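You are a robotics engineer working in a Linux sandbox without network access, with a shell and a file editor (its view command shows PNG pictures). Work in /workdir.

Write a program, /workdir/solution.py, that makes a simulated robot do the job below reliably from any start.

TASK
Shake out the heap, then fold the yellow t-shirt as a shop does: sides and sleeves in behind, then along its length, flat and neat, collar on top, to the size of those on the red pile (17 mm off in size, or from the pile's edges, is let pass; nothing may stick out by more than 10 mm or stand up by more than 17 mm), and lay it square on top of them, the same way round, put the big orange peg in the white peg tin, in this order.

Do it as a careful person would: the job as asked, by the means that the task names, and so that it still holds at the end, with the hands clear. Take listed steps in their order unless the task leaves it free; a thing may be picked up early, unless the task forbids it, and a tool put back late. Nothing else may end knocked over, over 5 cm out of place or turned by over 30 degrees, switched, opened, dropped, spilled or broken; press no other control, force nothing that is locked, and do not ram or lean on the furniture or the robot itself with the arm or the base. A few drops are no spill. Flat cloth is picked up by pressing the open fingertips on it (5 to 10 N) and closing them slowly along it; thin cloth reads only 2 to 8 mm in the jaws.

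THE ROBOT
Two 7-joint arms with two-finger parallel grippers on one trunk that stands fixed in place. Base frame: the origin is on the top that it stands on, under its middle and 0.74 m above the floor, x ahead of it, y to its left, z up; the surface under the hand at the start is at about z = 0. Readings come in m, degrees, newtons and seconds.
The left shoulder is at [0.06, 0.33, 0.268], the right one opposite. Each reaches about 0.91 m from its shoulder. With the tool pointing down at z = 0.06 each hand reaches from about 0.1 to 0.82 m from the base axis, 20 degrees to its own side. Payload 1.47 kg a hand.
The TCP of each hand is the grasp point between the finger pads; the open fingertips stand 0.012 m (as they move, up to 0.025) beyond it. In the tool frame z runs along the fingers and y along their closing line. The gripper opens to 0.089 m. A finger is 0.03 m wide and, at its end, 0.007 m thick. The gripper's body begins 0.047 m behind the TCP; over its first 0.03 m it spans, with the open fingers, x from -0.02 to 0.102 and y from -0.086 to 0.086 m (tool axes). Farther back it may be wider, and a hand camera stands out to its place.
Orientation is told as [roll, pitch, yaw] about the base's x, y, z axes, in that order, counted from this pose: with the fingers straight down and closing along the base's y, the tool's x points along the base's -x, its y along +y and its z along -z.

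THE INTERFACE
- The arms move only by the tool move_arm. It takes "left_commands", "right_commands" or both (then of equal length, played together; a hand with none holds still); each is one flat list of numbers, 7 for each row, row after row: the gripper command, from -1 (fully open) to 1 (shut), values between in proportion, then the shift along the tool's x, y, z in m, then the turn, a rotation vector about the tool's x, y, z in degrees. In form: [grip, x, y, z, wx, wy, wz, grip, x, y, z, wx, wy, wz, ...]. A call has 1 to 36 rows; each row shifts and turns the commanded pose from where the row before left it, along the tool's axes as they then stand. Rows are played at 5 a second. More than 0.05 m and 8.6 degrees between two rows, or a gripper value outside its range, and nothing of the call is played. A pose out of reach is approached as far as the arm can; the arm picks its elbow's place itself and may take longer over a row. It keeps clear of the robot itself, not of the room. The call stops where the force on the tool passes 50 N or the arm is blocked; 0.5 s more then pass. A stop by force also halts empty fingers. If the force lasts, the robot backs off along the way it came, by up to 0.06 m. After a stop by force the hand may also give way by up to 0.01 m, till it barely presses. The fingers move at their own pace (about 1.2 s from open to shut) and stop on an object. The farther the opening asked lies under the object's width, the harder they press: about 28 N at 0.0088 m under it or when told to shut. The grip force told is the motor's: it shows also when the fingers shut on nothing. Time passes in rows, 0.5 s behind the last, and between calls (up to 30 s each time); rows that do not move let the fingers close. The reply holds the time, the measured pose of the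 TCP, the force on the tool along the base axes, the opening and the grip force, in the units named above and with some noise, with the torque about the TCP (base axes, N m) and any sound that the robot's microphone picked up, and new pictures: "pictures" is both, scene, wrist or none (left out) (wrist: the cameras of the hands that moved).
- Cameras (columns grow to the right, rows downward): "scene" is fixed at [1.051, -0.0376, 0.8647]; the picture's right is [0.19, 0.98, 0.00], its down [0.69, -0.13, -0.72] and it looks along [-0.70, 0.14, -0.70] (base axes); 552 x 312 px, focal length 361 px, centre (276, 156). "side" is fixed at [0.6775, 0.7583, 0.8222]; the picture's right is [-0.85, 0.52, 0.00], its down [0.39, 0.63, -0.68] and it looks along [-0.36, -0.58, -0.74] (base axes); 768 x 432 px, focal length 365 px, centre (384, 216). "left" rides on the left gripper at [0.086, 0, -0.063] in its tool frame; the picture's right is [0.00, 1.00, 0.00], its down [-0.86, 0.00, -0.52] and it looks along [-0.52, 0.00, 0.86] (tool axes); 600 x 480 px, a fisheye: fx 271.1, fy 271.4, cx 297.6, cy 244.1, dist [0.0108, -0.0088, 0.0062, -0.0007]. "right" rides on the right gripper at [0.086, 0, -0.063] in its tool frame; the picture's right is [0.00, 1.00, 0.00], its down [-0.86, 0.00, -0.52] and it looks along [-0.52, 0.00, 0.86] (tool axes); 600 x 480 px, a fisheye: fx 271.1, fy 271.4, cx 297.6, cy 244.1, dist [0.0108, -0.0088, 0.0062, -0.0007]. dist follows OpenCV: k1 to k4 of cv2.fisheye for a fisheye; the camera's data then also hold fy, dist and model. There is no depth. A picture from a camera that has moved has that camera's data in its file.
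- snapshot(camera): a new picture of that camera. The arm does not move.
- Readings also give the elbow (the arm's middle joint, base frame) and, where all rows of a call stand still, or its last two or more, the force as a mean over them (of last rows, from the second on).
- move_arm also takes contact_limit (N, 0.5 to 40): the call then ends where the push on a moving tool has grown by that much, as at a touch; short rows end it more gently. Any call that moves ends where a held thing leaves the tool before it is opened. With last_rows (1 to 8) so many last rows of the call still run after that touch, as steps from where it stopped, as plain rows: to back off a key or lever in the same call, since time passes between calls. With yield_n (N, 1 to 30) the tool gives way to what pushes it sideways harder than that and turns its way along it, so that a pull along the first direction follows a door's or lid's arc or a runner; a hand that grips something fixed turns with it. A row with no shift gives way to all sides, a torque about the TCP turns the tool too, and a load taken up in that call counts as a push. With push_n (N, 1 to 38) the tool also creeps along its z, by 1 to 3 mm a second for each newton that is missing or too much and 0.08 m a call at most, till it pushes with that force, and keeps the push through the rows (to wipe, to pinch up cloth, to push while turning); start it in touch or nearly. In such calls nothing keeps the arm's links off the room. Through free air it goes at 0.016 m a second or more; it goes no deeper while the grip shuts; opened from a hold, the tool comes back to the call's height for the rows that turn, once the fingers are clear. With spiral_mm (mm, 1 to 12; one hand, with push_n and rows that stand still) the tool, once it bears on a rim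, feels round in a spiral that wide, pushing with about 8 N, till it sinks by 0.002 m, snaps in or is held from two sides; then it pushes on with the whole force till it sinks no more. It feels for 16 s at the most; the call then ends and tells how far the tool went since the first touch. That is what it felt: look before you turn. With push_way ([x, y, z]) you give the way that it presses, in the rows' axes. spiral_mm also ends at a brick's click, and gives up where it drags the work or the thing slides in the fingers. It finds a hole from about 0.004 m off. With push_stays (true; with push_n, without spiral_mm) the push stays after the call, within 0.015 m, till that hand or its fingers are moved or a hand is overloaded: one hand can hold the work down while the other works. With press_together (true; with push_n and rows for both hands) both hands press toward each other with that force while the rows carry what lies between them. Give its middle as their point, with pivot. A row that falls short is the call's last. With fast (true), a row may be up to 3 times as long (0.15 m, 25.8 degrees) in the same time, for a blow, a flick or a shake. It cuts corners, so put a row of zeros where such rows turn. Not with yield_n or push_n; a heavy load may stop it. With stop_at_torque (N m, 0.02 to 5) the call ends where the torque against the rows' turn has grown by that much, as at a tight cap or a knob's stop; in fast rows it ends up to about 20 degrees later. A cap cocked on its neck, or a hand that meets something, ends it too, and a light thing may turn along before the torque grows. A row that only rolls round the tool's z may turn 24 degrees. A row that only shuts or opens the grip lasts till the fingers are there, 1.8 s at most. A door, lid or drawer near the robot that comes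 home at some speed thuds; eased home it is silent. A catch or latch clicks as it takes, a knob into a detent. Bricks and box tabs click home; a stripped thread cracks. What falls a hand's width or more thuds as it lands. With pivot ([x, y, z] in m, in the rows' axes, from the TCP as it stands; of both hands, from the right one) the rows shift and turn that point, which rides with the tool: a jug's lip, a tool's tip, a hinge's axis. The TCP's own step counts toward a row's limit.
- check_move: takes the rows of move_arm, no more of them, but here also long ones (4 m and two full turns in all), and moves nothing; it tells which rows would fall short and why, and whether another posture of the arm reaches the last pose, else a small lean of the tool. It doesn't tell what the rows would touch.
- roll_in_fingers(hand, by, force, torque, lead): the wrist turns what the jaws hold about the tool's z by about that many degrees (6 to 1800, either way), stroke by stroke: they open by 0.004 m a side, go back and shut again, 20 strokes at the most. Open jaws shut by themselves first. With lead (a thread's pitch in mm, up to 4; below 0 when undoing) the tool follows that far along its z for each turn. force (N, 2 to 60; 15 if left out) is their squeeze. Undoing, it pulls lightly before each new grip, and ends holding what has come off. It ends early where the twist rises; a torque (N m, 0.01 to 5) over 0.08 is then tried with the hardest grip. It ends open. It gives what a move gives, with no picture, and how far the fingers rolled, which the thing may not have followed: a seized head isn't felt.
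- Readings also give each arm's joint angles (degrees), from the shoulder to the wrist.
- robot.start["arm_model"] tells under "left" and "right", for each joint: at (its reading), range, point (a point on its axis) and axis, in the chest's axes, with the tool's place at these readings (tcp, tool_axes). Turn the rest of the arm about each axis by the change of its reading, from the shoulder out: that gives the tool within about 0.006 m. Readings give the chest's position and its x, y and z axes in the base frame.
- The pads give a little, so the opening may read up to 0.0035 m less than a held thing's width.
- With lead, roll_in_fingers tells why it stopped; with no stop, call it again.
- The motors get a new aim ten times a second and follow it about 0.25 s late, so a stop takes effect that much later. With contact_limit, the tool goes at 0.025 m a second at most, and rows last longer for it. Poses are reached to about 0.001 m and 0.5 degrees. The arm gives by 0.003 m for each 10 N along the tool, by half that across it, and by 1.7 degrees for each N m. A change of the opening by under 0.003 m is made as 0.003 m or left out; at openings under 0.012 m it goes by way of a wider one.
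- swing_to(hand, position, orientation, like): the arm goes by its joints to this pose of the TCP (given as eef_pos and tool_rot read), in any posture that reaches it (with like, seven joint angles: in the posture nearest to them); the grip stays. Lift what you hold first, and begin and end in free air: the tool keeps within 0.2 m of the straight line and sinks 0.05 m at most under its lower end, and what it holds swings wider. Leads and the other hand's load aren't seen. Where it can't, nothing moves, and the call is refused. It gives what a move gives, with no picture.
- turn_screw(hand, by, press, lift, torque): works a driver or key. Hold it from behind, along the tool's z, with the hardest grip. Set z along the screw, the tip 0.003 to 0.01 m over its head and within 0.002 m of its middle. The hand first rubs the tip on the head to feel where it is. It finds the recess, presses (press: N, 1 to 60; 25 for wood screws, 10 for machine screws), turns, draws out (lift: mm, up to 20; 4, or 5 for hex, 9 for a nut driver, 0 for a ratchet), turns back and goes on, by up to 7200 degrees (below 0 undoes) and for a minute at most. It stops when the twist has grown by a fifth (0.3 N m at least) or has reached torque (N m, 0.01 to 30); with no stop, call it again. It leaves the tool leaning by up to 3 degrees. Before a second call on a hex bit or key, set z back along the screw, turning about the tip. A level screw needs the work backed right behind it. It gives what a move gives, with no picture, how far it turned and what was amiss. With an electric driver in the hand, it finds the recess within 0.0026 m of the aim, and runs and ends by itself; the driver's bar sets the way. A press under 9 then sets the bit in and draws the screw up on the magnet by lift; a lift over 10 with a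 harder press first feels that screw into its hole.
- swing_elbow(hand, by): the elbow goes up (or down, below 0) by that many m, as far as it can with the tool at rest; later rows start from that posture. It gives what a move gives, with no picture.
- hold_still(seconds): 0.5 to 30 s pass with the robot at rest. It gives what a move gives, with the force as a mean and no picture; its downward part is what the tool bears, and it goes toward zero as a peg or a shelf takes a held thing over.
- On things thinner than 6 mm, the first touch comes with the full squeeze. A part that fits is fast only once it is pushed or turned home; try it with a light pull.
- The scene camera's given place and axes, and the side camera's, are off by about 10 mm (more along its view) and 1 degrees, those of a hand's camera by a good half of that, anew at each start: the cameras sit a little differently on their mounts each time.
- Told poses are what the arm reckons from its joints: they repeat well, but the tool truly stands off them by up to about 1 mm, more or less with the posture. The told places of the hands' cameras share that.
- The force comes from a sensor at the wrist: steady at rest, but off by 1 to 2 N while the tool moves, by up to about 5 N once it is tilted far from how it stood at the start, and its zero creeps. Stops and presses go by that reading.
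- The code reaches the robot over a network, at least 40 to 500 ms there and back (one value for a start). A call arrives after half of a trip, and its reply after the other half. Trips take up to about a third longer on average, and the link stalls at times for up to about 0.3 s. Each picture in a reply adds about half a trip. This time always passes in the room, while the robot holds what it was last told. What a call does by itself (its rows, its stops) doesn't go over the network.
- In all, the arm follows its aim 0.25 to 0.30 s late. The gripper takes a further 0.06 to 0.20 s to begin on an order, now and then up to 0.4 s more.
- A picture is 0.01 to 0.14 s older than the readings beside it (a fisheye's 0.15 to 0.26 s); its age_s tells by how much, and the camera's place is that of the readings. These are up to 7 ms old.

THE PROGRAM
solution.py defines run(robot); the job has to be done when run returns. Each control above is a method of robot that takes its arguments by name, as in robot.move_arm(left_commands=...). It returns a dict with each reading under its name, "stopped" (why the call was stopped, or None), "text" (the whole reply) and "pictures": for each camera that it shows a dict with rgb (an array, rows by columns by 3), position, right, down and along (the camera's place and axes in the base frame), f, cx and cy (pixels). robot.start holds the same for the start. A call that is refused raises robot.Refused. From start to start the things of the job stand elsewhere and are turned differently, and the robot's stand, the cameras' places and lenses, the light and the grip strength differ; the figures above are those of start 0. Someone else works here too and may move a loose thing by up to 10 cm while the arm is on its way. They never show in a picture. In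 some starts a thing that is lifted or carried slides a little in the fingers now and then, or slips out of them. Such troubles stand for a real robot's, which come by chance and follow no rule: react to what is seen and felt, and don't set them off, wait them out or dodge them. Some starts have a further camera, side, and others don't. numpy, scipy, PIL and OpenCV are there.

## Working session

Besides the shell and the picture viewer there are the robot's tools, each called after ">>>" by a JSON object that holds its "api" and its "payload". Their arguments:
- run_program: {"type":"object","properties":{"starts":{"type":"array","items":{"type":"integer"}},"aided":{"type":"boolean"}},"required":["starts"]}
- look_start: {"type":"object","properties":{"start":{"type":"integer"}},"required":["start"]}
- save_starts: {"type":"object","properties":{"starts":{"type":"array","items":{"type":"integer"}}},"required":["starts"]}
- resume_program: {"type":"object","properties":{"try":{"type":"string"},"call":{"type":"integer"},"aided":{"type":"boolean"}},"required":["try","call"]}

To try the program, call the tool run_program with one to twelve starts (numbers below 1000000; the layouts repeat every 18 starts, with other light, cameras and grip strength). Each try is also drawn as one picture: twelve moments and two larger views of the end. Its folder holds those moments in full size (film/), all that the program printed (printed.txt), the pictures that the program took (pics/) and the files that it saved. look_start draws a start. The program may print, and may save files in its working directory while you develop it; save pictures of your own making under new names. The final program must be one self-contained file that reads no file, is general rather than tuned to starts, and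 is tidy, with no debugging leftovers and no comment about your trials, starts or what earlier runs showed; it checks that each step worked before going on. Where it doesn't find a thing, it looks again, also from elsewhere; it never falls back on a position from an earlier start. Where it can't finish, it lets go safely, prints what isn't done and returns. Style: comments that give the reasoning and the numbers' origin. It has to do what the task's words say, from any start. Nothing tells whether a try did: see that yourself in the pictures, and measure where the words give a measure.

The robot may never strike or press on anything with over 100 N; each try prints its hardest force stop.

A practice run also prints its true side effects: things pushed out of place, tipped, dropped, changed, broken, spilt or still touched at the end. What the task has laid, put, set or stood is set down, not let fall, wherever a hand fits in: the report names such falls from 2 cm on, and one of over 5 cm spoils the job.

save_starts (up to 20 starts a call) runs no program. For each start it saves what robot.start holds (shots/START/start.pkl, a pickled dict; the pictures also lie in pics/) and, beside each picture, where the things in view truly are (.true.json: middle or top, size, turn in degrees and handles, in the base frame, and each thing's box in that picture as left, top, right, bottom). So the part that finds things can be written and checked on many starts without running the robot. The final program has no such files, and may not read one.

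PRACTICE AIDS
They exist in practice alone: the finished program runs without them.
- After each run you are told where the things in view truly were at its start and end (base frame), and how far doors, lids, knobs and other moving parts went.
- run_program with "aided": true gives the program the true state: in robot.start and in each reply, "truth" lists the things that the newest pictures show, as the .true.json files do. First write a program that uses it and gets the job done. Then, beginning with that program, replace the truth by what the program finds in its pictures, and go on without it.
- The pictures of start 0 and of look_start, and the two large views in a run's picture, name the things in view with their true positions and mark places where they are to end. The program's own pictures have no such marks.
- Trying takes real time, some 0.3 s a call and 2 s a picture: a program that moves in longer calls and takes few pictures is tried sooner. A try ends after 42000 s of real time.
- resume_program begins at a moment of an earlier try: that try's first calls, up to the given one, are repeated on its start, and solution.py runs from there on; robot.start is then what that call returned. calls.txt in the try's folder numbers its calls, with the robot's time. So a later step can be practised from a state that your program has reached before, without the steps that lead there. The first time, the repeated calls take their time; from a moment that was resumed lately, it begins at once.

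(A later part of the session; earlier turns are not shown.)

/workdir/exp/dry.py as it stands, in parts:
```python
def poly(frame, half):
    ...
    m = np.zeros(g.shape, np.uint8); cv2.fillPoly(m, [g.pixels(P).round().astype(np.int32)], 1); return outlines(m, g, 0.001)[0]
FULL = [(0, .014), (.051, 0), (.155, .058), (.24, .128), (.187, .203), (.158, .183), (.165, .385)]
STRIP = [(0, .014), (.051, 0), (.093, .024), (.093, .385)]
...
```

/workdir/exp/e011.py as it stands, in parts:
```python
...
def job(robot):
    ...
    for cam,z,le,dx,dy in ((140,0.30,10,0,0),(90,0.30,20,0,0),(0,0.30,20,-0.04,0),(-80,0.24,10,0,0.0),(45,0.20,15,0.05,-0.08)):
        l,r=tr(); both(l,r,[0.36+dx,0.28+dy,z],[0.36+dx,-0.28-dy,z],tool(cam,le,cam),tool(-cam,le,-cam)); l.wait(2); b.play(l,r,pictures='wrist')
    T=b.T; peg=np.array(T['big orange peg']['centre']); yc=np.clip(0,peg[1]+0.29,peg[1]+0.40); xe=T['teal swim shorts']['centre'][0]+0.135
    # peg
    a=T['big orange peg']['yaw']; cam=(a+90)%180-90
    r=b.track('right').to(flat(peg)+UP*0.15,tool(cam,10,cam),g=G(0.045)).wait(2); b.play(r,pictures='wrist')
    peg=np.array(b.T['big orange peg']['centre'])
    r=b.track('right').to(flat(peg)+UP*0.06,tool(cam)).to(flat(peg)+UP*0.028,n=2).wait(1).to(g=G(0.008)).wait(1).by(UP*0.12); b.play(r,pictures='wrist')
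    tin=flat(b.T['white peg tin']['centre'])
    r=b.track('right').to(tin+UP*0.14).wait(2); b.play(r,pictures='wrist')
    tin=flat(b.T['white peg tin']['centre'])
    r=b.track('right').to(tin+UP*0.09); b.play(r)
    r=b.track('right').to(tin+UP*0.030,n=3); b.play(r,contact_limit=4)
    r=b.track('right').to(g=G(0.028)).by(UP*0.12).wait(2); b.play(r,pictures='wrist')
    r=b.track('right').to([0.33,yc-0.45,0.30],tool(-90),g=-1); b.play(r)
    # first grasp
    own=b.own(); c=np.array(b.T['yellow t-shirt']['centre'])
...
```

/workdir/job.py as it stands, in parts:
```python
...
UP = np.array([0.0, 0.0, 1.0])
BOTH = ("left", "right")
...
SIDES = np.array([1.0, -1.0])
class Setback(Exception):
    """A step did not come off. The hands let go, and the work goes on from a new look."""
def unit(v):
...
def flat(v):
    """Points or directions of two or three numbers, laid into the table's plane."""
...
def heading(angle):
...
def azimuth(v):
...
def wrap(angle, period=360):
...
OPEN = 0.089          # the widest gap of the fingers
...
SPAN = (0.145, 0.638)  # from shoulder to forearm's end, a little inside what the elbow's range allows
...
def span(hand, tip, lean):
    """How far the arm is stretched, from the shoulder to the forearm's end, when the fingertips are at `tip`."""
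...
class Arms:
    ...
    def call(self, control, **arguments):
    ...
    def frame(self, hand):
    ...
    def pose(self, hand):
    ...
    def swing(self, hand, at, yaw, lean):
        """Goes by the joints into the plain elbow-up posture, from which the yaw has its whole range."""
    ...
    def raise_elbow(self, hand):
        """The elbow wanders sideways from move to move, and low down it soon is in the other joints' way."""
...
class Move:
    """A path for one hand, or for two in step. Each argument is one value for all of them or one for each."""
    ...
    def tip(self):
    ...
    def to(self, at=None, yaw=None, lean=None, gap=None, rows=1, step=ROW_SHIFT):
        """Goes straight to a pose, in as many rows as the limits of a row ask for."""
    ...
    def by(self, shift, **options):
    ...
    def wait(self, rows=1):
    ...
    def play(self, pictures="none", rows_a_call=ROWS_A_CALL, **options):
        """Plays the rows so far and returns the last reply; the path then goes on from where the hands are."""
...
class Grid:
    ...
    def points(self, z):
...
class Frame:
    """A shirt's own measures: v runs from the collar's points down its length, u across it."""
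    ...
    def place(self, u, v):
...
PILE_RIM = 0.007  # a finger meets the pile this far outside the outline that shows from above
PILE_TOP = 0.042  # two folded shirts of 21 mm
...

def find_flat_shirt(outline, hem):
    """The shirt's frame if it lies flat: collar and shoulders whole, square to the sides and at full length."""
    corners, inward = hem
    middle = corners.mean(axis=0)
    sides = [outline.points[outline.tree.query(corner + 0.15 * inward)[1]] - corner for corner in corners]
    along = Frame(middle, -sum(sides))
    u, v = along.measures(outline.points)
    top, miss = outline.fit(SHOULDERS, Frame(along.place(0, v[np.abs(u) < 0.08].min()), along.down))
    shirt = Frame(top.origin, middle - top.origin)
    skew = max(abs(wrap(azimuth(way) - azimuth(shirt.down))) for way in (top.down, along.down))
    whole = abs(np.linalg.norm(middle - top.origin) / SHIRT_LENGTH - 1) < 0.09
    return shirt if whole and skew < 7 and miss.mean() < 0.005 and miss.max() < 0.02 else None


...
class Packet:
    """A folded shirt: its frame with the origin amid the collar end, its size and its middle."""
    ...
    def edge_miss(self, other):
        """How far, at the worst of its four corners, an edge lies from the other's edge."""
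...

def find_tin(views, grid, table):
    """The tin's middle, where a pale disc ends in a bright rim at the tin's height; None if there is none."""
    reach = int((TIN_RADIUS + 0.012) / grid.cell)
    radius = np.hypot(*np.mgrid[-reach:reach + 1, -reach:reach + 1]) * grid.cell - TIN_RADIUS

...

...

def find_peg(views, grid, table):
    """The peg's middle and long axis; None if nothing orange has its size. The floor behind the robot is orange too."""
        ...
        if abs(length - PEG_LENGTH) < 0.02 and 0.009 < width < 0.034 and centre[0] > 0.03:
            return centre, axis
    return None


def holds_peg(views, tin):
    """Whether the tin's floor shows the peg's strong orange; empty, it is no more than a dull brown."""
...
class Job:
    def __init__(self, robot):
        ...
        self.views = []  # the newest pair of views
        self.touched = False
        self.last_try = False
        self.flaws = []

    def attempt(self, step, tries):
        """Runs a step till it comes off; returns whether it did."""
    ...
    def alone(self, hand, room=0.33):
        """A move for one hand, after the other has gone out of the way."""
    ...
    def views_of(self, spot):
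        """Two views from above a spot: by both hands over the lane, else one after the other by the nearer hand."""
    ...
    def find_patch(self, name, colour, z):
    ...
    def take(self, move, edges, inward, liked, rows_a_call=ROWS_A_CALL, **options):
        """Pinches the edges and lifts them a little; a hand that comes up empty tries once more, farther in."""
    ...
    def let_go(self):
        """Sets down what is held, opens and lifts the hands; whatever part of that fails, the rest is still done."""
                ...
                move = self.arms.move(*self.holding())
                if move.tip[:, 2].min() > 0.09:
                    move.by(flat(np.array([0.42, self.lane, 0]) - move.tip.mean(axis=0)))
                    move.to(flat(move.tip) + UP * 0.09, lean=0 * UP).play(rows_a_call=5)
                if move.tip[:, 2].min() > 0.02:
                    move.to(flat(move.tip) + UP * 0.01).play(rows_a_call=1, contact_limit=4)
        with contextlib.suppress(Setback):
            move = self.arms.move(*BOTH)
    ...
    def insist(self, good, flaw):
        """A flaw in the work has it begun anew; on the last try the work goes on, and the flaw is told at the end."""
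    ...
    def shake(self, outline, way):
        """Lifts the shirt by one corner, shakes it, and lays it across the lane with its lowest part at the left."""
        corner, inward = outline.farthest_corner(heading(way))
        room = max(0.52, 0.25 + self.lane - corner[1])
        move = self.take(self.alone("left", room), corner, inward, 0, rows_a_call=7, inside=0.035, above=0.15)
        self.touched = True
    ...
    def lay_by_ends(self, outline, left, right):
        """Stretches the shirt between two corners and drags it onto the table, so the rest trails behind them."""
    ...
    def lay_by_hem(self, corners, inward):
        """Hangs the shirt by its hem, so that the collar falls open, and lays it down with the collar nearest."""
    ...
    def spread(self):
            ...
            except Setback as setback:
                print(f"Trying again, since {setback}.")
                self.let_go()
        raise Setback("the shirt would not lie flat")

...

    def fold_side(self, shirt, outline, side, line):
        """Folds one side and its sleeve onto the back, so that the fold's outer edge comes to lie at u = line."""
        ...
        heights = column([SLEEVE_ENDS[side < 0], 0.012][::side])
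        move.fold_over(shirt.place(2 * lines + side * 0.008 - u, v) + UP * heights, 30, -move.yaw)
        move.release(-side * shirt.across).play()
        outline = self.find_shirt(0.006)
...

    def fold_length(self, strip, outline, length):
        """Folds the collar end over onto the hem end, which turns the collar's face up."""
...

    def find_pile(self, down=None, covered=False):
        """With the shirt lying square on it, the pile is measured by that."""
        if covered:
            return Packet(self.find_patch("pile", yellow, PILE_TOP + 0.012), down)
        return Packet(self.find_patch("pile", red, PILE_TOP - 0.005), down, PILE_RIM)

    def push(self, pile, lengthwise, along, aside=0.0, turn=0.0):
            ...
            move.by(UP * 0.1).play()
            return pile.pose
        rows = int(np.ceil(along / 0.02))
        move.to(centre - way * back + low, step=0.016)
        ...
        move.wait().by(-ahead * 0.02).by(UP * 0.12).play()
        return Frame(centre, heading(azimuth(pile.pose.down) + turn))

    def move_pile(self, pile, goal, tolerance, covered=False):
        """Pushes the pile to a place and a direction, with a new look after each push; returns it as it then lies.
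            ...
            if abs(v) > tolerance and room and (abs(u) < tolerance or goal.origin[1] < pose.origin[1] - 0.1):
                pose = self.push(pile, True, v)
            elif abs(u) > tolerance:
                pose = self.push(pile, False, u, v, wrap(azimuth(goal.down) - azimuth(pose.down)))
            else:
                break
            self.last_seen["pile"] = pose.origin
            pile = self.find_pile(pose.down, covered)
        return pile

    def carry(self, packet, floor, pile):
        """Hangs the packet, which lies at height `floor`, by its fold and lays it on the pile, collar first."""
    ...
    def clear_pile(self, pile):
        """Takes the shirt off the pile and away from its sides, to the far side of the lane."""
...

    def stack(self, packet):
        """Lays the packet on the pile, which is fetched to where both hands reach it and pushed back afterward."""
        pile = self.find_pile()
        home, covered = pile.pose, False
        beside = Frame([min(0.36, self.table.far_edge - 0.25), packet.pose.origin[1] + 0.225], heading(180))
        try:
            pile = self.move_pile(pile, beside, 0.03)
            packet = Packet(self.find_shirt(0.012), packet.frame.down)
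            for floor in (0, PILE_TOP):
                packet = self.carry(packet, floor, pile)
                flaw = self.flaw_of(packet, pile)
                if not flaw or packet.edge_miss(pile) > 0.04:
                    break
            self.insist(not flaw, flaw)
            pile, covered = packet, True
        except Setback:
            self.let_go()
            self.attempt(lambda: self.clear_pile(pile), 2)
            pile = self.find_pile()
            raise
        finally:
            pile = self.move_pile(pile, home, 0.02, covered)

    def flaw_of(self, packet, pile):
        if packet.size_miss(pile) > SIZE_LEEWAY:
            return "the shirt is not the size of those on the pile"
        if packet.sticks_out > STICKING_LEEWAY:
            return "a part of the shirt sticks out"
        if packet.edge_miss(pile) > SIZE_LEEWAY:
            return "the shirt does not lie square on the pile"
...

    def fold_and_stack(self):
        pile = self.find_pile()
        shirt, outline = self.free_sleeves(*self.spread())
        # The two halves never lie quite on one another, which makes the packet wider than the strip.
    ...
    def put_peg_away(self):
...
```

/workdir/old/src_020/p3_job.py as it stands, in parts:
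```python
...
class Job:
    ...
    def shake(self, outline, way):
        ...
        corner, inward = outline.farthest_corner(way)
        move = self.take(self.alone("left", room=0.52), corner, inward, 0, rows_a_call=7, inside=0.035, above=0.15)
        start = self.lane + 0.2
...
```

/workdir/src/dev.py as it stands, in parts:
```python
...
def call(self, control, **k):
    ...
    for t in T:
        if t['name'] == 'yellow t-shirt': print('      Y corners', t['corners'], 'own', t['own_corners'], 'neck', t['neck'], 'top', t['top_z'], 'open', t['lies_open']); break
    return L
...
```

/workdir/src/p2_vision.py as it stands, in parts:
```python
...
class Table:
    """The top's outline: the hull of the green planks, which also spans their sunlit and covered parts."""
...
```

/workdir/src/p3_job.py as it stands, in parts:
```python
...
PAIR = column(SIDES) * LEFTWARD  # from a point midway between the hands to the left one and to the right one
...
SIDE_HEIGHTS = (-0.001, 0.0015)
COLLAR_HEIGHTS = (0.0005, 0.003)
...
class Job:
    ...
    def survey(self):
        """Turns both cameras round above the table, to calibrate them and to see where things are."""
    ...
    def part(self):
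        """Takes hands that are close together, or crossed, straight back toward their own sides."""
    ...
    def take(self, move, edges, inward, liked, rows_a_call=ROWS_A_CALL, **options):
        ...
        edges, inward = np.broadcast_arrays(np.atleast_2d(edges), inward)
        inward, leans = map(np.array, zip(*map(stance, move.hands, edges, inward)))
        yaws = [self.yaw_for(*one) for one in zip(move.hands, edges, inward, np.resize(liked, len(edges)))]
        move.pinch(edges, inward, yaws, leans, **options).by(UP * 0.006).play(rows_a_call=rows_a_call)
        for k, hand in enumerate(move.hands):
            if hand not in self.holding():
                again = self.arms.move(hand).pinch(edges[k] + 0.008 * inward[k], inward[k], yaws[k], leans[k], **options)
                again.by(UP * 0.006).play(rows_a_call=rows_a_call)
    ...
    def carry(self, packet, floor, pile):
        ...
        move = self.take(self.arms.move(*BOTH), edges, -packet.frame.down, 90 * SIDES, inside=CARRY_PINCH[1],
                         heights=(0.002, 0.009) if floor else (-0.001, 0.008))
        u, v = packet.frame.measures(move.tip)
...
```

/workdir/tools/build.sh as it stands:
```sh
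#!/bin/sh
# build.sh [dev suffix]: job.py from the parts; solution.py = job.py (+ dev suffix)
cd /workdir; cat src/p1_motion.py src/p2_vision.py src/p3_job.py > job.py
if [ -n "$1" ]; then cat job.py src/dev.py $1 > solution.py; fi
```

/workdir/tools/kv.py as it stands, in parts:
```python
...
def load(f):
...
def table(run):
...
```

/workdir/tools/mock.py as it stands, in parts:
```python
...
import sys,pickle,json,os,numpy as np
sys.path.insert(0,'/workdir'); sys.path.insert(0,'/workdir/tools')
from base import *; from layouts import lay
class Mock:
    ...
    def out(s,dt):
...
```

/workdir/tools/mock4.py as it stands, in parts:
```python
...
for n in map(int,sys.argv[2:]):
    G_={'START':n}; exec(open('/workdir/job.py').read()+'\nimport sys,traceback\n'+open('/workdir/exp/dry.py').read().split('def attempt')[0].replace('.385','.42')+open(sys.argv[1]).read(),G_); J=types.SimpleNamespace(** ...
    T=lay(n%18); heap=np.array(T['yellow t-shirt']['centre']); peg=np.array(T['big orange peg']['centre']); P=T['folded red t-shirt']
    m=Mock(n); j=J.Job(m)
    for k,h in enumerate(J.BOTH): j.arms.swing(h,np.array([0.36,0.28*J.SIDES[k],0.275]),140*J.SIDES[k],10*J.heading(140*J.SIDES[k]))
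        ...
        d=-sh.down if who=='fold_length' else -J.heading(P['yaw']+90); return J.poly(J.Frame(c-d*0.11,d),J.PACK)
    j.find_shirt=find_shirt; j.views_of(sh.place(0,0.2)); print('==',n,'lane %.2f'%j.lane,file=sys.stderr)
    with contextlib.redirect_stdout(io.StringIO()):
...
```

```bash
cd /workdir; for s in 5 13; do grep -v "Y corners" runs/020_start$s/log.txt | grep -A14 "stack/take" | tail -16 | cut -c1-260; done; grep -v "Y corners" runs/020_start17/log.txt | grep -A14 "stack/take" | tail -12 | cut -c1-200
```

```text
      r [ 0.407 -0.067  0.026] yaw -89 lean [10.  1.] F [0.3, -0.4, 0.1] o 0.0321 q [5, 10, 32, 143, -29, 22, 151]
#87 move_ stack/take t=244.9 (+2.3) real 141 
      l [0.42  0.059 0.011] yaw 91 lean [15.  0.] F [0.1, -1.0, 3.8] o 0.0081 q [23, 13, 14, 141, -41, 19, 165]
      r [ 0.421 -0.065  0.011] yaw -89 lean [15.  1.] F [0.2, 0.9, 3.5] o 0.0057 q [12, 13, 23, 142, -46, 18, 166]
#88 move_ rest/stack t=247.9 (+3.0) real 195 
      l [0.548 0.107 0.283] yaw 90 lean [-0.  0.] F [0.1, -0.2, -0.6] o 0.0076 q [6, 12, 21, 90, -4, 79, 118]
      r [ 0.55  -0.02   0.282] yaw -89 lean [-0. -0.] F [0.1, 0.0, -1.6] o 0.0049 q [9, 24, 32, 76, -13, 84, 128]
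#89 move_ rest/stack t=250.9 (+3.0) real 129 
      l [0.457 0.456 0.282] yaw 86 lean [-0.  0.] F [0.0, 0.0, -0.3] o 0.0076 q [-15, -12, -3, 117, -1, 75, 69]
      r [0.449 0.33  0.282] yaw -84 lean [12. 19.] F [0.2, -0.2, -0.5] o 0.0049 q [47, 49, 30, 44, -26, 69, 152]
#90 move_ rest/stack t=254.0 (+3.1) real 122 
      l [0.282 0.465 0.083] yaw 86 lean [ 0. -0.] F [0.2, 0.2, -0.4] o 0.0076 q [-23, -32, -10, 167, -7, 45, 60]
      r [0.274 0.343 0.083] yaw -83 lean [0. 1.] F [0.3, -0.4, -0.3] o 0.0049 q [60, 61, 29, 48, -26, 75, 165]
#91 move_ rest/stack t=257.0 (+3.0) real 114 stopped in row 8 (right hand): the arm was blocked (arm near the robot's body); the commanded pose is now the measured one
      l [0.215 0.47  0.06 ] yaw 86 lean [-0. -0.] F [0.3, 0.3, 0.0] o 0.0343 q [-32, -45, -14, 178, -14, 47, 53]
      r [0.206 0.347 0.061] yaw -83 lean [0. 0.] F [-0.9, -0.2, 0.5] o 0.0351 q [62, 59, 32, 57, -28, 70, 173]
      r [ 0.415 -0.213  0.025] yaw -89 lean [ 9. -0.] F [-0.1, 0.1, -0.2] o 0.0395 q [19, -1, 0, 156, -10, 17, 117]
#89 move_ stack/take t=242.4 (+2.5) real 95 
      l [ 0.43  -0.087  0.011] yaw 90 lean [15. -0.] F [0.4, 0.0, 1.8] o 0.0047 q [59, 28, -8, 118, -18, 26, 158]
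      r [ 0.432 -0.212  0.01 ] yaw -89 lean [15.  0.] F [0.6, 0.9, 2.1] o 0.0072 q [22, 4, -8, 157, -33, 5, 136]
#90 move_ rest/stack t=245.5 (+3.1) real 177 
      l [ 0.554 -0.042  0.288] yaw 89 lean [-0.  0.] F [0.2, 0.2, -0.7] o 0.0044 q [37, 32, 0, 59, 0, 89, 126]
      r [ 0.553 -0.17   0.289] yaw -89 lean [-0. -0.] F [0.0, 0.1, -0.9] o 0.0072 q [18, 8, 0, 93, 0, 79, 107]
#91 move_ rest/stack t=249.0 (+3.5) real 183 
      l [0.442 0.255 0.289] yaw 79 lean [-0. -0.] F [-0.1, -0.1, -0.6] o 0.0044 q [23, -18, -10, 120, -3, 77, 93]
      r [0.419 0.131 0.288] yaw -84 lean [-0. -0.] F [0.3, 0.3, -0.6] o 0.0072 q [41, 23, 14, 74, -6, 84, 140]
#92 move_ rest/stack t=252.2 (+3.2) real 138 
      l [0.264 0.291 0.083] yaw 79 lean [-0. -0.] F [0.2, 0.0, -0.2] o 0.0044 q [17, -49, -8, 176, -8, 53, 95]
      r [0.24  0.166 0.083] yaw -85 lean [-0. -0.] F [0.7, 0.7, -0.2] o 0.0072 q [53, 20, 18, 113, -8, 48, 160]
#93 move_ rest/stack t=255.3 (+3.1) real 129 stopped in row 9 (left hand): the arm was blocked (arm near the robot's body); the commanded pose is now the measured one
      l [0.194 0.305 0.063] yaw 79 lean [-9.  2.] F [0.0, 0.2, 0.2] o 0.0352 q [29, -63, -26, 181, -24, 71, 107]
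      r [0.169 0.181 0.065] yaw -84 lean [-0.  0.] F [-0.7, 0.4, 0.5] o 0.0352 q [59, 21, 20, 115, -10, 45, 169]
#93 move_ rest/stack t=236.3 (+2.7) real 153 
      l [0.57  0.182 0.276] yaw 96 lean [-0.  1.] F [-0.2, 0.3, 0.5] o 0.0072 q [0, 11, 18, 92, -4, 78, 115]
      r [0.585 0.056 0.277] yaw -84 lean [2. 1.] F [-0.2, -0.1, 0.2] o 0.0069 q [29, 39, 15, 51, -10, 89, 124]
#94 move_ rest/stack t=238.6 (+2.3) real 94 
      l [0.495 0.414 0.278] yaw 91 lean [-0.  0.] F [0.3, -0.3, 0.3] o 0.0069 q [-15, -7, 4, 112, 0, 75, 80]
      r [0.498 0.288 0.276] yaw -89 lean [11. 16.] F [-1.5, 1.5, 0.7] o 0.0069 q [49, 48, 14, 43, -11, 70, 147]
#95 move_ rest/stack t=241.8 (+3.2) real 157 
      l [0.328 0.411 0.083] yaw 91 lean [13.  0.] F [0.3, 0.1, 0.2] o 0.0069 q [-18, -38, -2, 175, 6, 31, 68]
      r [0.33  0.285 0.082] yaw -89 lean [13.  0.] F [-0.3, 0.5, 0.5] o 0.0069 q [63, 43, 10, 77, -23, 57, 171]
#96 move_ rest/stack t=245.4 (+3.6) real 140 
      l [0.245 0.411 0.137] yaw 91 lean [17. -1.] F [0.2, 0.2, 1.3] o 0.0351 q [-8, -94, -34, 181, -31, 77, 84]
      r [0.248 0.283 0.136] yaw -89 lean [20.  0.] F [-0.6, 0.4, 0.0] o 0.0348 q [96, 35, -22, 86, -9, 57, 172]
```

```bash
cd /workdir; python3 - <<'E'
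p='src/p3_job.py'; s=open(p).read()
def rep(a,b):
    global s
    assert s.count(a)==1,(s.count(a),a); s=s.replace(a,b)
rep('''                if move.tip[:, 2].min() > 0.09:
                    move.by(flat(np.array([0.42, self.lane, 0]) - move.tip.mean(axis=0)))
                    move.to(flat(move.tip) + UP * 0.09, lean=0 * UP).play(rows_a_call=5)
                if move.tip[:, 2].min() > 0.02:
                    move.to(flat(move.tip) + UP * 0.01).play(rows_a_call=1, contact_limit=4)
''','''                if move.tip[:, 2].max() > 0.03:
                    move.to(np.maximum(move.tip, [-1, -1, 0.09]))
                    move.by(flat(np.array([0.42, self.lane, 0]) - move.tip.mean(axis=0)))
                    move.to(flat(move.tip) + UP * 0.07, lean=0 * UP).play(rows_a_call=5)
                    move.to(flat(move.tip) + UP * 0.003).play(rows_a_call=1, contact_limit=4)
''')
rep('''        room = max(0.52, 0.25 + self.lane - corner[1])
        move = self.take(self.alone("left", room), corner''','''        move = self.take(self.alone("left", room=0.52), corner''')
rep('''                print(f"Trying again, since {setback}.")
                self.let_go()
        raise Setback("the shirt would not lie flat")''','''                print(f"Shaking again, since {setback}.")
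                self.let_go()
                way, lays = way - 25, None
        raise Setback("the shirt would not lie flat")''')
rep("UP * heights, 30, -move.yaw)","UP * heights, 30,\n                       azimuth(shirt.down) - move.yaw)")
rep('''    def find_pile(self, down=None, covered=False):
        """With the shirt lying square on it, the pile is measured by that."""
        if covered:
            return Packet(self.find_patch("pile", yellow, PILE_TOP + 0.012), down)
        return Packet(self.find_patch("pile", red, PILE_TOP - 0.005), down, PILE_RIM)
''','''    def find_pile(self, covered=False):
        """With the shirt lying square on it, the pile is measured by that, its collar being away from the robot."""
        if covered:
            return Packet(self.find_patch("pile", yellow, PILE_TOP + 0.012), unit(self.pile_home.down + heading(180)))
        return Packet(self.find_patch("pile", red, PILE_TOP - 0.005), rim=PILE_RIM)
''')
rep('''            return pile.pose
        rows''','''            return centre
        rows''')
rep("        return Frame(centre, heading(azimuth(pile.pose.down) + turn))\n","        return centre\n")
rep('''                pose = self.push(pile, True, v)''','''                self.last_seen["pile"] = self.push(pile, True, v)''')
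rep('''                pose = self.push(pile, False, u, v, wrap(azimuth(goal.down) - azimuth(pose.down)))''','''                self.last_seen["pile"] = self.push(pile, False, u, v, wrap(azimuth(goal.down) - azimuth(pose.down)))''')
rep('''            self.last_seen["pile"] = pose.origin
            pile = self.find_pile(pose.down, covered)
''','''            pile = self.find_pile(covered)
''')
old=s[s.index("    def stack(self, packet):"):s.index("    def flaw_of(")]
rep(old,'''    def stack(self, packet):
        """Lays the packet on the pile, which is first fetched to where both hands reach it."""
        pile = self.find_pile()
        self.pile_home = self.pile_home or pile.pose
        beside = Frame([min(0.36, self.table.far_edge - 0.25), packet.pose.origin[1] + 0.225], heading(180))
        pile = self.move_pile(pile, beside, 0.025)
        packet = Packet(self.find_shirt(0.012), packet.frame.down)
        try:
            for floor in (0, PILE_TOP):
                packet = self.carry(packet, floor, pile)
                flaw = self.flaw_of(packet, pile)
                if not flaw or packet.edge_miss(pile) > 0.04:
                    break
            self.insist(not flaw, flaw)
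        except Setback:
            self.let_go()
            self.attempt(lambda: self.clear_pile(pile), 2)
            raise
        self.stacked = True

    def return_pile(self):
        """Pushes the pile back to where it stood, if it has been fetched."""
        if self.pile_home:
            pile = self.move_pile(self.find_pile(self.stacked), self.pile_home, 0.02, self.stacked)
            if np.linalg.norm(pile.pose.origin - self.pile_home.origin) > 0.04:
                raise Setback("the pile is not back in its place")
            self.pile_home = None

''')
rep('''        self.touched = False
''','''        self.touched = self.stacked = False
        self.pile_home = None  # where the pile belongs, while it is away from there
''')
rep('''    def fold_and_stack(self):
        pile''','''    def fold_and_stack(self):
        self.return_pile()
        pile''')
open(p,'w').write(s)
E
sh tools/build.sh
cat > tools/mock5.py <<'E'
"""kinematic mock of the whole job"""
import sys,io,contextlib,types,traceback; sys.path.insert(0,'/workdir/tools'); sys.path.insert(0,'/workdir')
from mock import *
Mock.hold_still=lambda s,seconds:s.out(1); Mock.swing_elbow=lambda s,hand,by:s.out(2)
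for n in map(int,sys.argv[1:]):
    G_={'START':n}; exec(open('/workdir/job.py').read()+'\nimport sys,traceback\n'+open('/workdir/exp/dry.py').read().split('def attempt')[0].replace('.385','.42').replace('.24, .128','.229, .133'),G_); J=types.SimpleNamespace(**G_)
    T=lay(n%18); heap=np.array(T['yellow t-shirt']['centre']); peg=np.array(T['big orange peg']['centre']); P=T['folded red t-shirt']; tin=J.flat(T['white peg tin'].get('centre') or T['white peg tin']['top'])
    m=Mock(n); j=J.Job(m)
    for k,h in enumerate(J.BOTH): j.arms.swing(h,np.array([0.36,0.28*J.SIDES[k],0.275]),140*J.SIDES[k],10*J.heading(140*J.SIDES[k]))
    j.table=types.SimpleNamespace(far_edge=round((heap[0]+0.12-0.03)/0.05)*0.05+0.03); j.lane=max(-.165,np.clip(0,peg[1]+0.28,P['centre'][1]-0.375))
    J.Job.look=lambda j,m:(m.wait(2).play(),[])[1]
    J.Job.holding=lambda j:[h for h in J.BOTH if j.arms.gap[h]<.02]
    _st=J.stance
    def st(h,e,i):
        r=_st(h,e,i); sk=J.wrap(J.azimuth(r[0])-J.azimuth(i))
        if abs(sk)>1 or np.linalg.norm(r[1]) or not J.SPAN[0]<J.span(h,e+i*.02,r[1]+r[0]*7)<J.SPAN[1]: print('   stance',h,e.round(2),'skew %.0f'%sk,r[1].round(),'span %.3f'%J.span(h,e+i*.02,r[1]+r[0]*7),file=sys.stderr)
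        return r
    G_['stance']=st
    def find_pile(j,covered=False):
        j.views_of(np.array(P['centre'])); d=-J.heading(P['yaw']+90); return J.Packet(J.poly(J.Frame(np.array(P['centre'])-d*0.11,d),J.PACK))
    J.Job.find_pile=find_pile; _p=J.Job.push
    def push(j,pile,l,along,aside=0,turn=0):
        c=_p(j,pile,l,along,aside,turn); P['centre']=c; P['yaw']+=np.clip(turn,-np.degrees(abs(along)/.3),np.degrees(abs(along)/.3)); print('   push',l,c.round(3),round(P['yaw']+90),file=sys.stderr); return c
    J.Job.push=push
    sh=J.Frame([min(0.625,j.table.far_edge-0.012)-0.44,j.lane,0],J.heading(0)); k=[0]
    def find_shirt(z=0):
        c=j.last_seen.get('shirt',np.array([0.4,j.lane,0])); j.views_of(c); who=sys._getframe(1).f_code.co_name
        f=J.Frame([sh.origin[0],c[1],0],sh.down)
        if who=='find_flat': return J.poly(f,J.FULL)
        if who=='fold_side' and not k[0]:
            k[0]=1; o=J.poly(f,J.FULL); o.points[:,1]=np.minimum(o.points[:,1],c[1]+0.09); return o
        if who=='fold_side': return J.poly(f,J.STRIP)
        d=-sh.down if who in('fold_length','stack') else -J.heading(P['yaw']+90); return J.poly(J.Frame(c-d*0.11,d),J.PACK)
    j.find_shirt=find_shirt; j.views_of(sh.place(0,0.2)); print('==',n,'lane %.2f'%j.lane,file=sys.stderr)
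    def spread():
        j.shake(J.poly(J.Frame(heap-[0.05,0,0],J.heading(0)),[(0,0),(.08,0),(.08,.1)]),-72); j.views_of(sh.place(0,0.2))
        j.lay_by_ends(J.poly(J.Frame([0.4,j.lane-0.22,0],J.heading(90)),[(0,0),(.05,0),(.05,.44)]),75,-90); j.views_of(sh.place(0,0.2))
        j.lay_by_hem(np.array([[0.58,j.lane+.16,0],[0.58,j.lane-.16,0]]),J.heading(180)); j.views_of(sh.place(0,0.2))
        return sh,J.poly(sh,J.FULL)
    j.spread=spread; j.roomy_side=-1 if j.lane<0 else 1
    j.fold_and_stack(); pile=j.find_pile()
    j.carry(pile,J.PILE_TOP,pile); j.clear_pile(pile); j.return_pile()
    G_['find_tin']=lambda *a:tin; G_['find_peg']=lambda *a:(J.flat(peg),J.heading(T['big orange peg']['yaw'])); hp=iter([0,1]); G_['holds_peg']=lambda *a:next(hp)
    j.last_seen.update(peg=J.flat(peg),tin=tin); j.put_peg_away(); j.let_go()
    print('   clock',round(m.st['clock']),'calls',m.n,file=sys.stderr)
E
python3 tools/mock5.py 0 5 10 12 13 16 17 6 2>&1 | tail -150
```

```text
== 0 lane 0.00
   stance right [0.56 0.16 0.  ] skew 0 [ 5.  0. -0.] span 0.620
   stance left [ 0.56 -0.16  0.  ] skew 0 [ 5.  0. -0.] span 0.621
   push True [0.4   0.468 0.   ] -20
   push False [0.36  0.225 0.   ] 0
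   stance left [0.25 0.29 0.04] skew 0 [ 0. 20. -0.] span 0.154
   push False [0.339 0.507 0.   ] -19
   push True [0.242 0.541 0.   ] -19
   clock 371 calls 145
Traceback (most recent call last):
  File "/workdir/tools/mock5.py", line 7, in <module>
    T=lay(n%18); heap=np.array(T['yellow t-shirt']['centre']); peg=np.array(T['big orange peg']['centre']); P=T['folded red t-shirt']; tin=J.flat(T['white peg tin'].get('centre') or T['white peg tin']['top'])
                                                                                                                                                  ~^^^^^^^^^^^^^^^^^
KeyError: 'white peg tin'
```

```bash
cd /workdir; cat tools/layouts.py | head -20; sed -i "s/tin=J.flat(T\['white peg tin'\].get('centre') or T\['white peg tin'\]\['top'\])/tin=J.flat(peg)+[.08,-.13,0]/" tools/mock5.py; python3 tools/mock5.py 5 10 12 13 16 17 6 2 2>&1 | tail -150
```

```text
import json,glob,numpy as np
def layout(s):
    T={}
    for f in sorted(glob.glob(f'/workdir/shots/{s}/pics/*.true.json')):
        for t in json.load(open(f))['things']:
            k=t['name']+('_top' if 'top' in t else '')
            if k=='folded red t-shirt' and t['centre'][2]<0.02: k+='_low'
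            T[k]=t
    return T
def lay(s):
    T={}
    for k in (s+36,s+18,s):
        T.update(layout(k))
    return T
== 5 lane 0.00
   stance right [0.56 0.16 0.  ] skew 0 [ 5.  0. -0.] span 0.620
   stance left [ 0.56 -0.16  0.  ] skew 0 [ 5.  0. -0.] span 0.621
   push False [0.354 0.224 0.   ] 0
   stance left [0.24 0.29 0.04] skew 0 [-0. 20.  0.] span 0.153
   push False [0.317 0.402 0.   ] -5
   clock 324 calls 127
== 10 lane 0.10
   stance left [0.26 0.33 0.  ] skew 0 [-5. -0.  0.] span 0.154
   stance left [0.26 0.33 0.  ] skew 0 [-5. -0.  0.] span 0.154
   stance right [0.5  0.26 0.  ] skew 0 [15.  0. -0.] span 0.635
   stance left [0.14 0.17 0.  ] skew 0 [ 0. 15. -0.] span 0.168
   push True [0.33  0.646 0.   ] 0
   push False [0.33  0.324 0.   ] 0
   stance left [0.21 0.39 0.04] skew 0 [  0. -20.  -0.] span 0.149
   push False [0.246 0.645 0.   ] 0
   push True [0.164 0.645 0.   ] 0
   clock 362 calls 141
== 12 lane -0.17
   stance left [ 0.56 -0.33  0.  ] skew -30 [ 26. -15.  -0.] span 0.625
   stance right [ 0.19 -0.24  0.  ] skew 0 [ -0. -20.   0.] span 0.152
   push True [0.343 0.206 0.   ] 13
   push False [0.36  0.059 0.   ] 0
   push False [0.306 0.196 0.   ] 13
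   clock 361 calls 142
== 13 lane -0.16
   stance left [ 0.56 -0.32  0.  ] skew -15 [34. -9. -0.] span 0.633
   stance right [ 0.19 -0.23  0.  ] skew 0 [ -0. -20.   0.] span 0.158
   push False [0.309 0.071 0.   ] 0
   push True [0.36 0.07 0.  ] 0
   push False [0.337 0.211 0.   ] -12
   push True [0.289 0.221 0.   ] -12
   clock 368 calls 144
== 16 lane -0.08
   stance left [ 0.56 -0.24  0.  ] skew 0 [20.  0. -0.] span 0.633
   stance right [ 0.19 -0.15  0.  ] skew 0 [ 0. -5. -0.] span 0.162
   push False [0.354 0.148 0.   ] 0
   stance left [0.24 0.21 0.04] skew 0 [ 0.  5. -0.] span 0.153
   push False [0.314 0.299 0.   ] 2
   clock 335 calls 132
== 17 lane 0.15
   stance right [0.56 0.31 0.  ] skew 15 [29.  8. -0.] span 0.633
   stance left [0.19 0.22 0.  ] skew 0 [ 0. 15. -0.] span 0.148
   push False [0.359 0.372 0.   ] 0
   stance left [0.24 0.44 0.04] skew 0 [ 0. -5. -0.] span 0.150
   push False [0.287 0.617 0.   ] 29
   clock 336 calls 131
== 6 lane 0.12
   stance right [0.56 0.28 0.  ] skew 15 [24.  6. -0.] span 0.624
   stance left [0.19 0.19 0.  ] skew 0 [ 0. 10. -0.] span 0.151
   push False [0.36 0.34 0.  ] 0
   stance left [0.24 0.4  0.04] skew 0 [  0. -10.  -0.] span 0.148
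   push False [0.356 0.661 0.   ] -2
   clock 341 calls 133
== 2 lane 0.05
   stance right [0.55 0.21 0.  ] skew 0 [10.  0. -0.] span 0.637
   push True [0.339 0.565 0.   ] 8
   push False [0.36  0.274 0.   ] 0
   stance left [0.25 0.34 0.04] skew -15 [ -4. -14.   0.] span 0.151
   push False [0.269 0.55  0.   ] 9
   push True [0.204 0.54  0.   ] 9
   clock 370 calls 145
```

```bash
cd /workdir; for s in 17 10 13; do grep -v "Y corners" runs/020_start$s/log.txt | grep -A2 "take_shoulders/take" | cut -c1-200; done; python3 - <<'E'
import pickle
d=pickle.load(open('shots/0/start.pkl','rb'))['arm_model']['left']
print([j['range'] for j in d['joints']] if 'joints' in d else d)
E
```

```text
#69 move_ take_shoulders/take t=180.1 (+2.4) real 8 
      l [0.189 0.152 0.062] yaw 95 lean [3. 0.] F [0.5, 0.5, 1.2] o 0.0423 q [41, -44, 22, 177, 18, 45, 139]
      r [0.195 0.022 0.06 ] yaw -85 lean [ 3. -0.] F [-0.2, 0.3, 0.7] o 0.0417 q [5, -8, 67, 148, 8, 35, 150]
#70 move_ take_shoulders/take t=182.5 (+2.4) real 133 
      l [0.205 0.152 0.009] yaw 95 lean [6. 1.] F [0.2, -0.1, 1.8] o 0.0024 q [36, -25, 29, 179, 16, 23, 142]
      r [0.212 0.024 0.007] yaw -85 lean [7. 0.] F [0.1, 0.3, 1.5] o 0.0057 q [46, 7, 21, 149, -23, 23, 173]
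#76 move_ take_shoulders/take t=211.4 (+4.0) real 16 
      l [ 0.173 -0.087  0.064] yaw 84 lean [3. 0.] F [0.4, 0.4, -0.5] o 0.042 q [30, 8, 46, 136, -14, 39, 170]
      r [ 0.178 -0.217  0.062] yaw -90 lean [-2. -4.] F [0.2, -0.1, 0.0] o 0.042 q [61, -59, -23, 181, -24, 63, 152]
#77 move_ take_shoulders/take t=213.7 (+2.3) real 63 
      l [ 0.19  -0.087  0.009] yaw 84 lean [7. 0.] F [0.4, 0.0, -0.7] o 0.0029 q [65, 14, 10, 137, -18, 29, 174]
      r [ 0.195 -0.217  0.009] yaw -90 lean [-3. -8.] F [0.0, 0.2, 0.4] o 0.0025 q [63, -32, -29, 179, -30, 41, 153]
{'at': [64.88, -46.91, -36.62, 128.22, -25.83, 92.18, -143.12], 'range': [[-175.0, 175.0], [-116.0, 118.0], [-175.0, 175.0], [-3.0, 181.0], [-175.0, 175.0], [-95.0, 178.0], [-175.0, 175.0]], 'point': [[0.06, 0.33, 0.0], [0.06, 0.33, 0.0], [-0.0308, 0.5237, 0.2002], [0.0097, 0.511, 0.231], [0.3016, 0.334, 0.3136], [0.3016, 0.334, 0.3136], [0.3623, 0.2883, 0.2166]], 'axis': [[0.0, 0.0, -1.0], [0.9054, 0.4245, 0.0], [0.31, -0.6612, -0.6832], [0.5537, 0.7097, -0.4356], [-0.799, 0.6002, -0.0378], [0.6006, 0.7995, -0.0003], [0.0004, 0.0001, 1.0]], 'slides': [False, False, False, False, False, False, False], 'tcp': [0.3622, 0.2883, 0.0668], 'tool_axes': [[-1.0, 0.0006, 0.0004], [0.0006, 1.0, -0.0001], [-0.0004, -0.0001, -1.0]]}
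```

```bash
cd /workdir; python3 - <<'E'
p='src/p3_job.py'; s=open(p).read()
def rep(a,b):
    global s
    assert s.count(a)==1,(s.count(a),a); s=s.replace(a,b)
rep('''        inward, leans = map(np.array, zip(*map(stance, move.hands, edges, inward)))
''','''        inward, leans = map(np.array, zip(*map(stance, move.hands, edges, inward)))
        if np.linalg.norm(edges[0] - edges[-1]) < 0.2:
            # Side by side the hands have to lean alike, or their wrists would meet.
            most = np.linalg.norm(leans, axis=1).argmax()
            inward[:], leans[:] = inward[most], leans[most]
''')
rep("heights=(0.002, 0.009) if floor","heights=(0.002, 0.006) if floor")
open(p,'w').write(s)
E
cat > exp/e021.py <<'E'
def truth(j):
    T = j.arms.call('snapshot', camera='right').get('truth', [])
    if isinstance(T, dict): T = T.get('things', T)
    return ' / '.join('%s %s' % (t['name'][-3:], t['centre']) for t in T if 'peg' in t['name'] and 'centre' in t)
def main(robot):
    j = Job(robot); a = j.arms
    if START in (5, 12, 17):
        for k in (1, 0): a.swing(BOTH[k], np.array([0.36, 0.28 * SIDES[k], 0.275]), 90 * SIDES[k], 0 * UP)
        j.table = Table.__new__(Table); j.table.far_edge = 0.68; j.lane = {5: 0, 12: -0.165, 17: 0.145}[START]; lane = j.lane
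        Move.check_hold = lambda s: s; Job.holding = lambda s: [h for h in BOTH if a.gap[h] < 0.02]
        def trial(tag, edges, inward, yaw, **k):
            a.move(*BOTH).to(np.array([0.41, lane, 0.26]) + 0.11 * PAIR, 90 * SIDES, 0 * UP, OPEN).play()
            for hand in BOTH: a.raise_elbow(hand)
            m = a.move(*BOTH)
            if 'side' in tag:
                side = 1 if tag[-1] == 'L' else -1; ready = edges + UP * 0.14; ready[int(side > 0), 1] = lane - side * 0.08; m.to(ready, 0, 0 * UP)
            _by = Move.by
            Move.by = lambda s, sh, **o: s
            try: j.take(m, edges, inward, yaw, **k); out = [(a.reading[x + '_ft_force'][2], a.pose(x)[2].round(4), a.pose(x)[4:6].round().tolist()) for x in BOTH]
            except Setback as e: out = str(e)[:90]
            Move.by = _by
            print(tag, re.sub('np.float64', '', str(out)), file=sys.stderr); a.move(*BOTH).by(UP * 0.1).play(); j.part()
        if START == 5:
            for gap in (0.036, 0):
                out = []
                for lean in (0, 10, 20, 30, -15):
                    m = a.move('left').to([0.5, 0.1, 0.04], 0, lean * heading(0), gap).wait(4).to([0.5, 0.1, 0.012]); m.play()
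                    m.to([0.5, 0.1, -0.012], step=0.001).play(contact_limit=2); m.wait(2).play(); out.append((lean, round(float(a.pose('left')[2]), 4), a.reading['left_ft_force'][2])); m.by(UP * 0.03).play()
                print(gap, out, file=sys.stderr)
        trial('sideL', np.array([[0.32, lane + 0.215, 0], [0.56, lane + 0.16, 0]]), heading(-90), 0, heights=SIDE_HEIGHTS)
        trial('sideR', np.array([[0.56, lane - 0.16, 0], [0.32, lane - 0.215, 0]]), heading(90), 0, heights=SIDE_HEIGHTS)
        for x in (0.18, 0.2): trial('collar', np.array([x, lane, 0]) + 0.075 * PAIR, heading(0), 90 * SIDES, inside=0.033, heights=COLLAR_HEIGHTS)
        trial('carry', np.array([0.40, lane, 0]) + 0.064 * PAIR, heading(0), 90 * SIDES, inside=0.028, heights=(-0.001, 0.008))
        trial('relay', np.array([0.245, lane + 0.225, 0.09]) + 0.064 * PAIR, heading(0), 90 * SIDES, inside=0.028, heights=(0.002, 0.006))
        return
    j.survey()
    lg = j.let_go
    def let_go(): lg(); print('slip?', truth(j), file=sys.stderr)
    j.let_go = let_go
    print(j.attempt(j.put_peg_away, 4), round(a.reading['clock']), file=sys.stderr)
E
sh tools/build.sh exp/e021.py; python3 tools/mock5.py 12 17 2>&1 | grep -v stance
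```

```text
== 12 lane -0.17
   push True [0.343 0.206 0.   ] 13
   push False [0.36  0.059 0.   ] 0
   push False [0.306 0.196 0.   ] 13
   clock 361 calls 142
== 17 lane 0.15
   push False [0.359 0.372 0.   ] 0
   push False [0.287 0.617 0.   ] 29
   clock 335 calls 130
```

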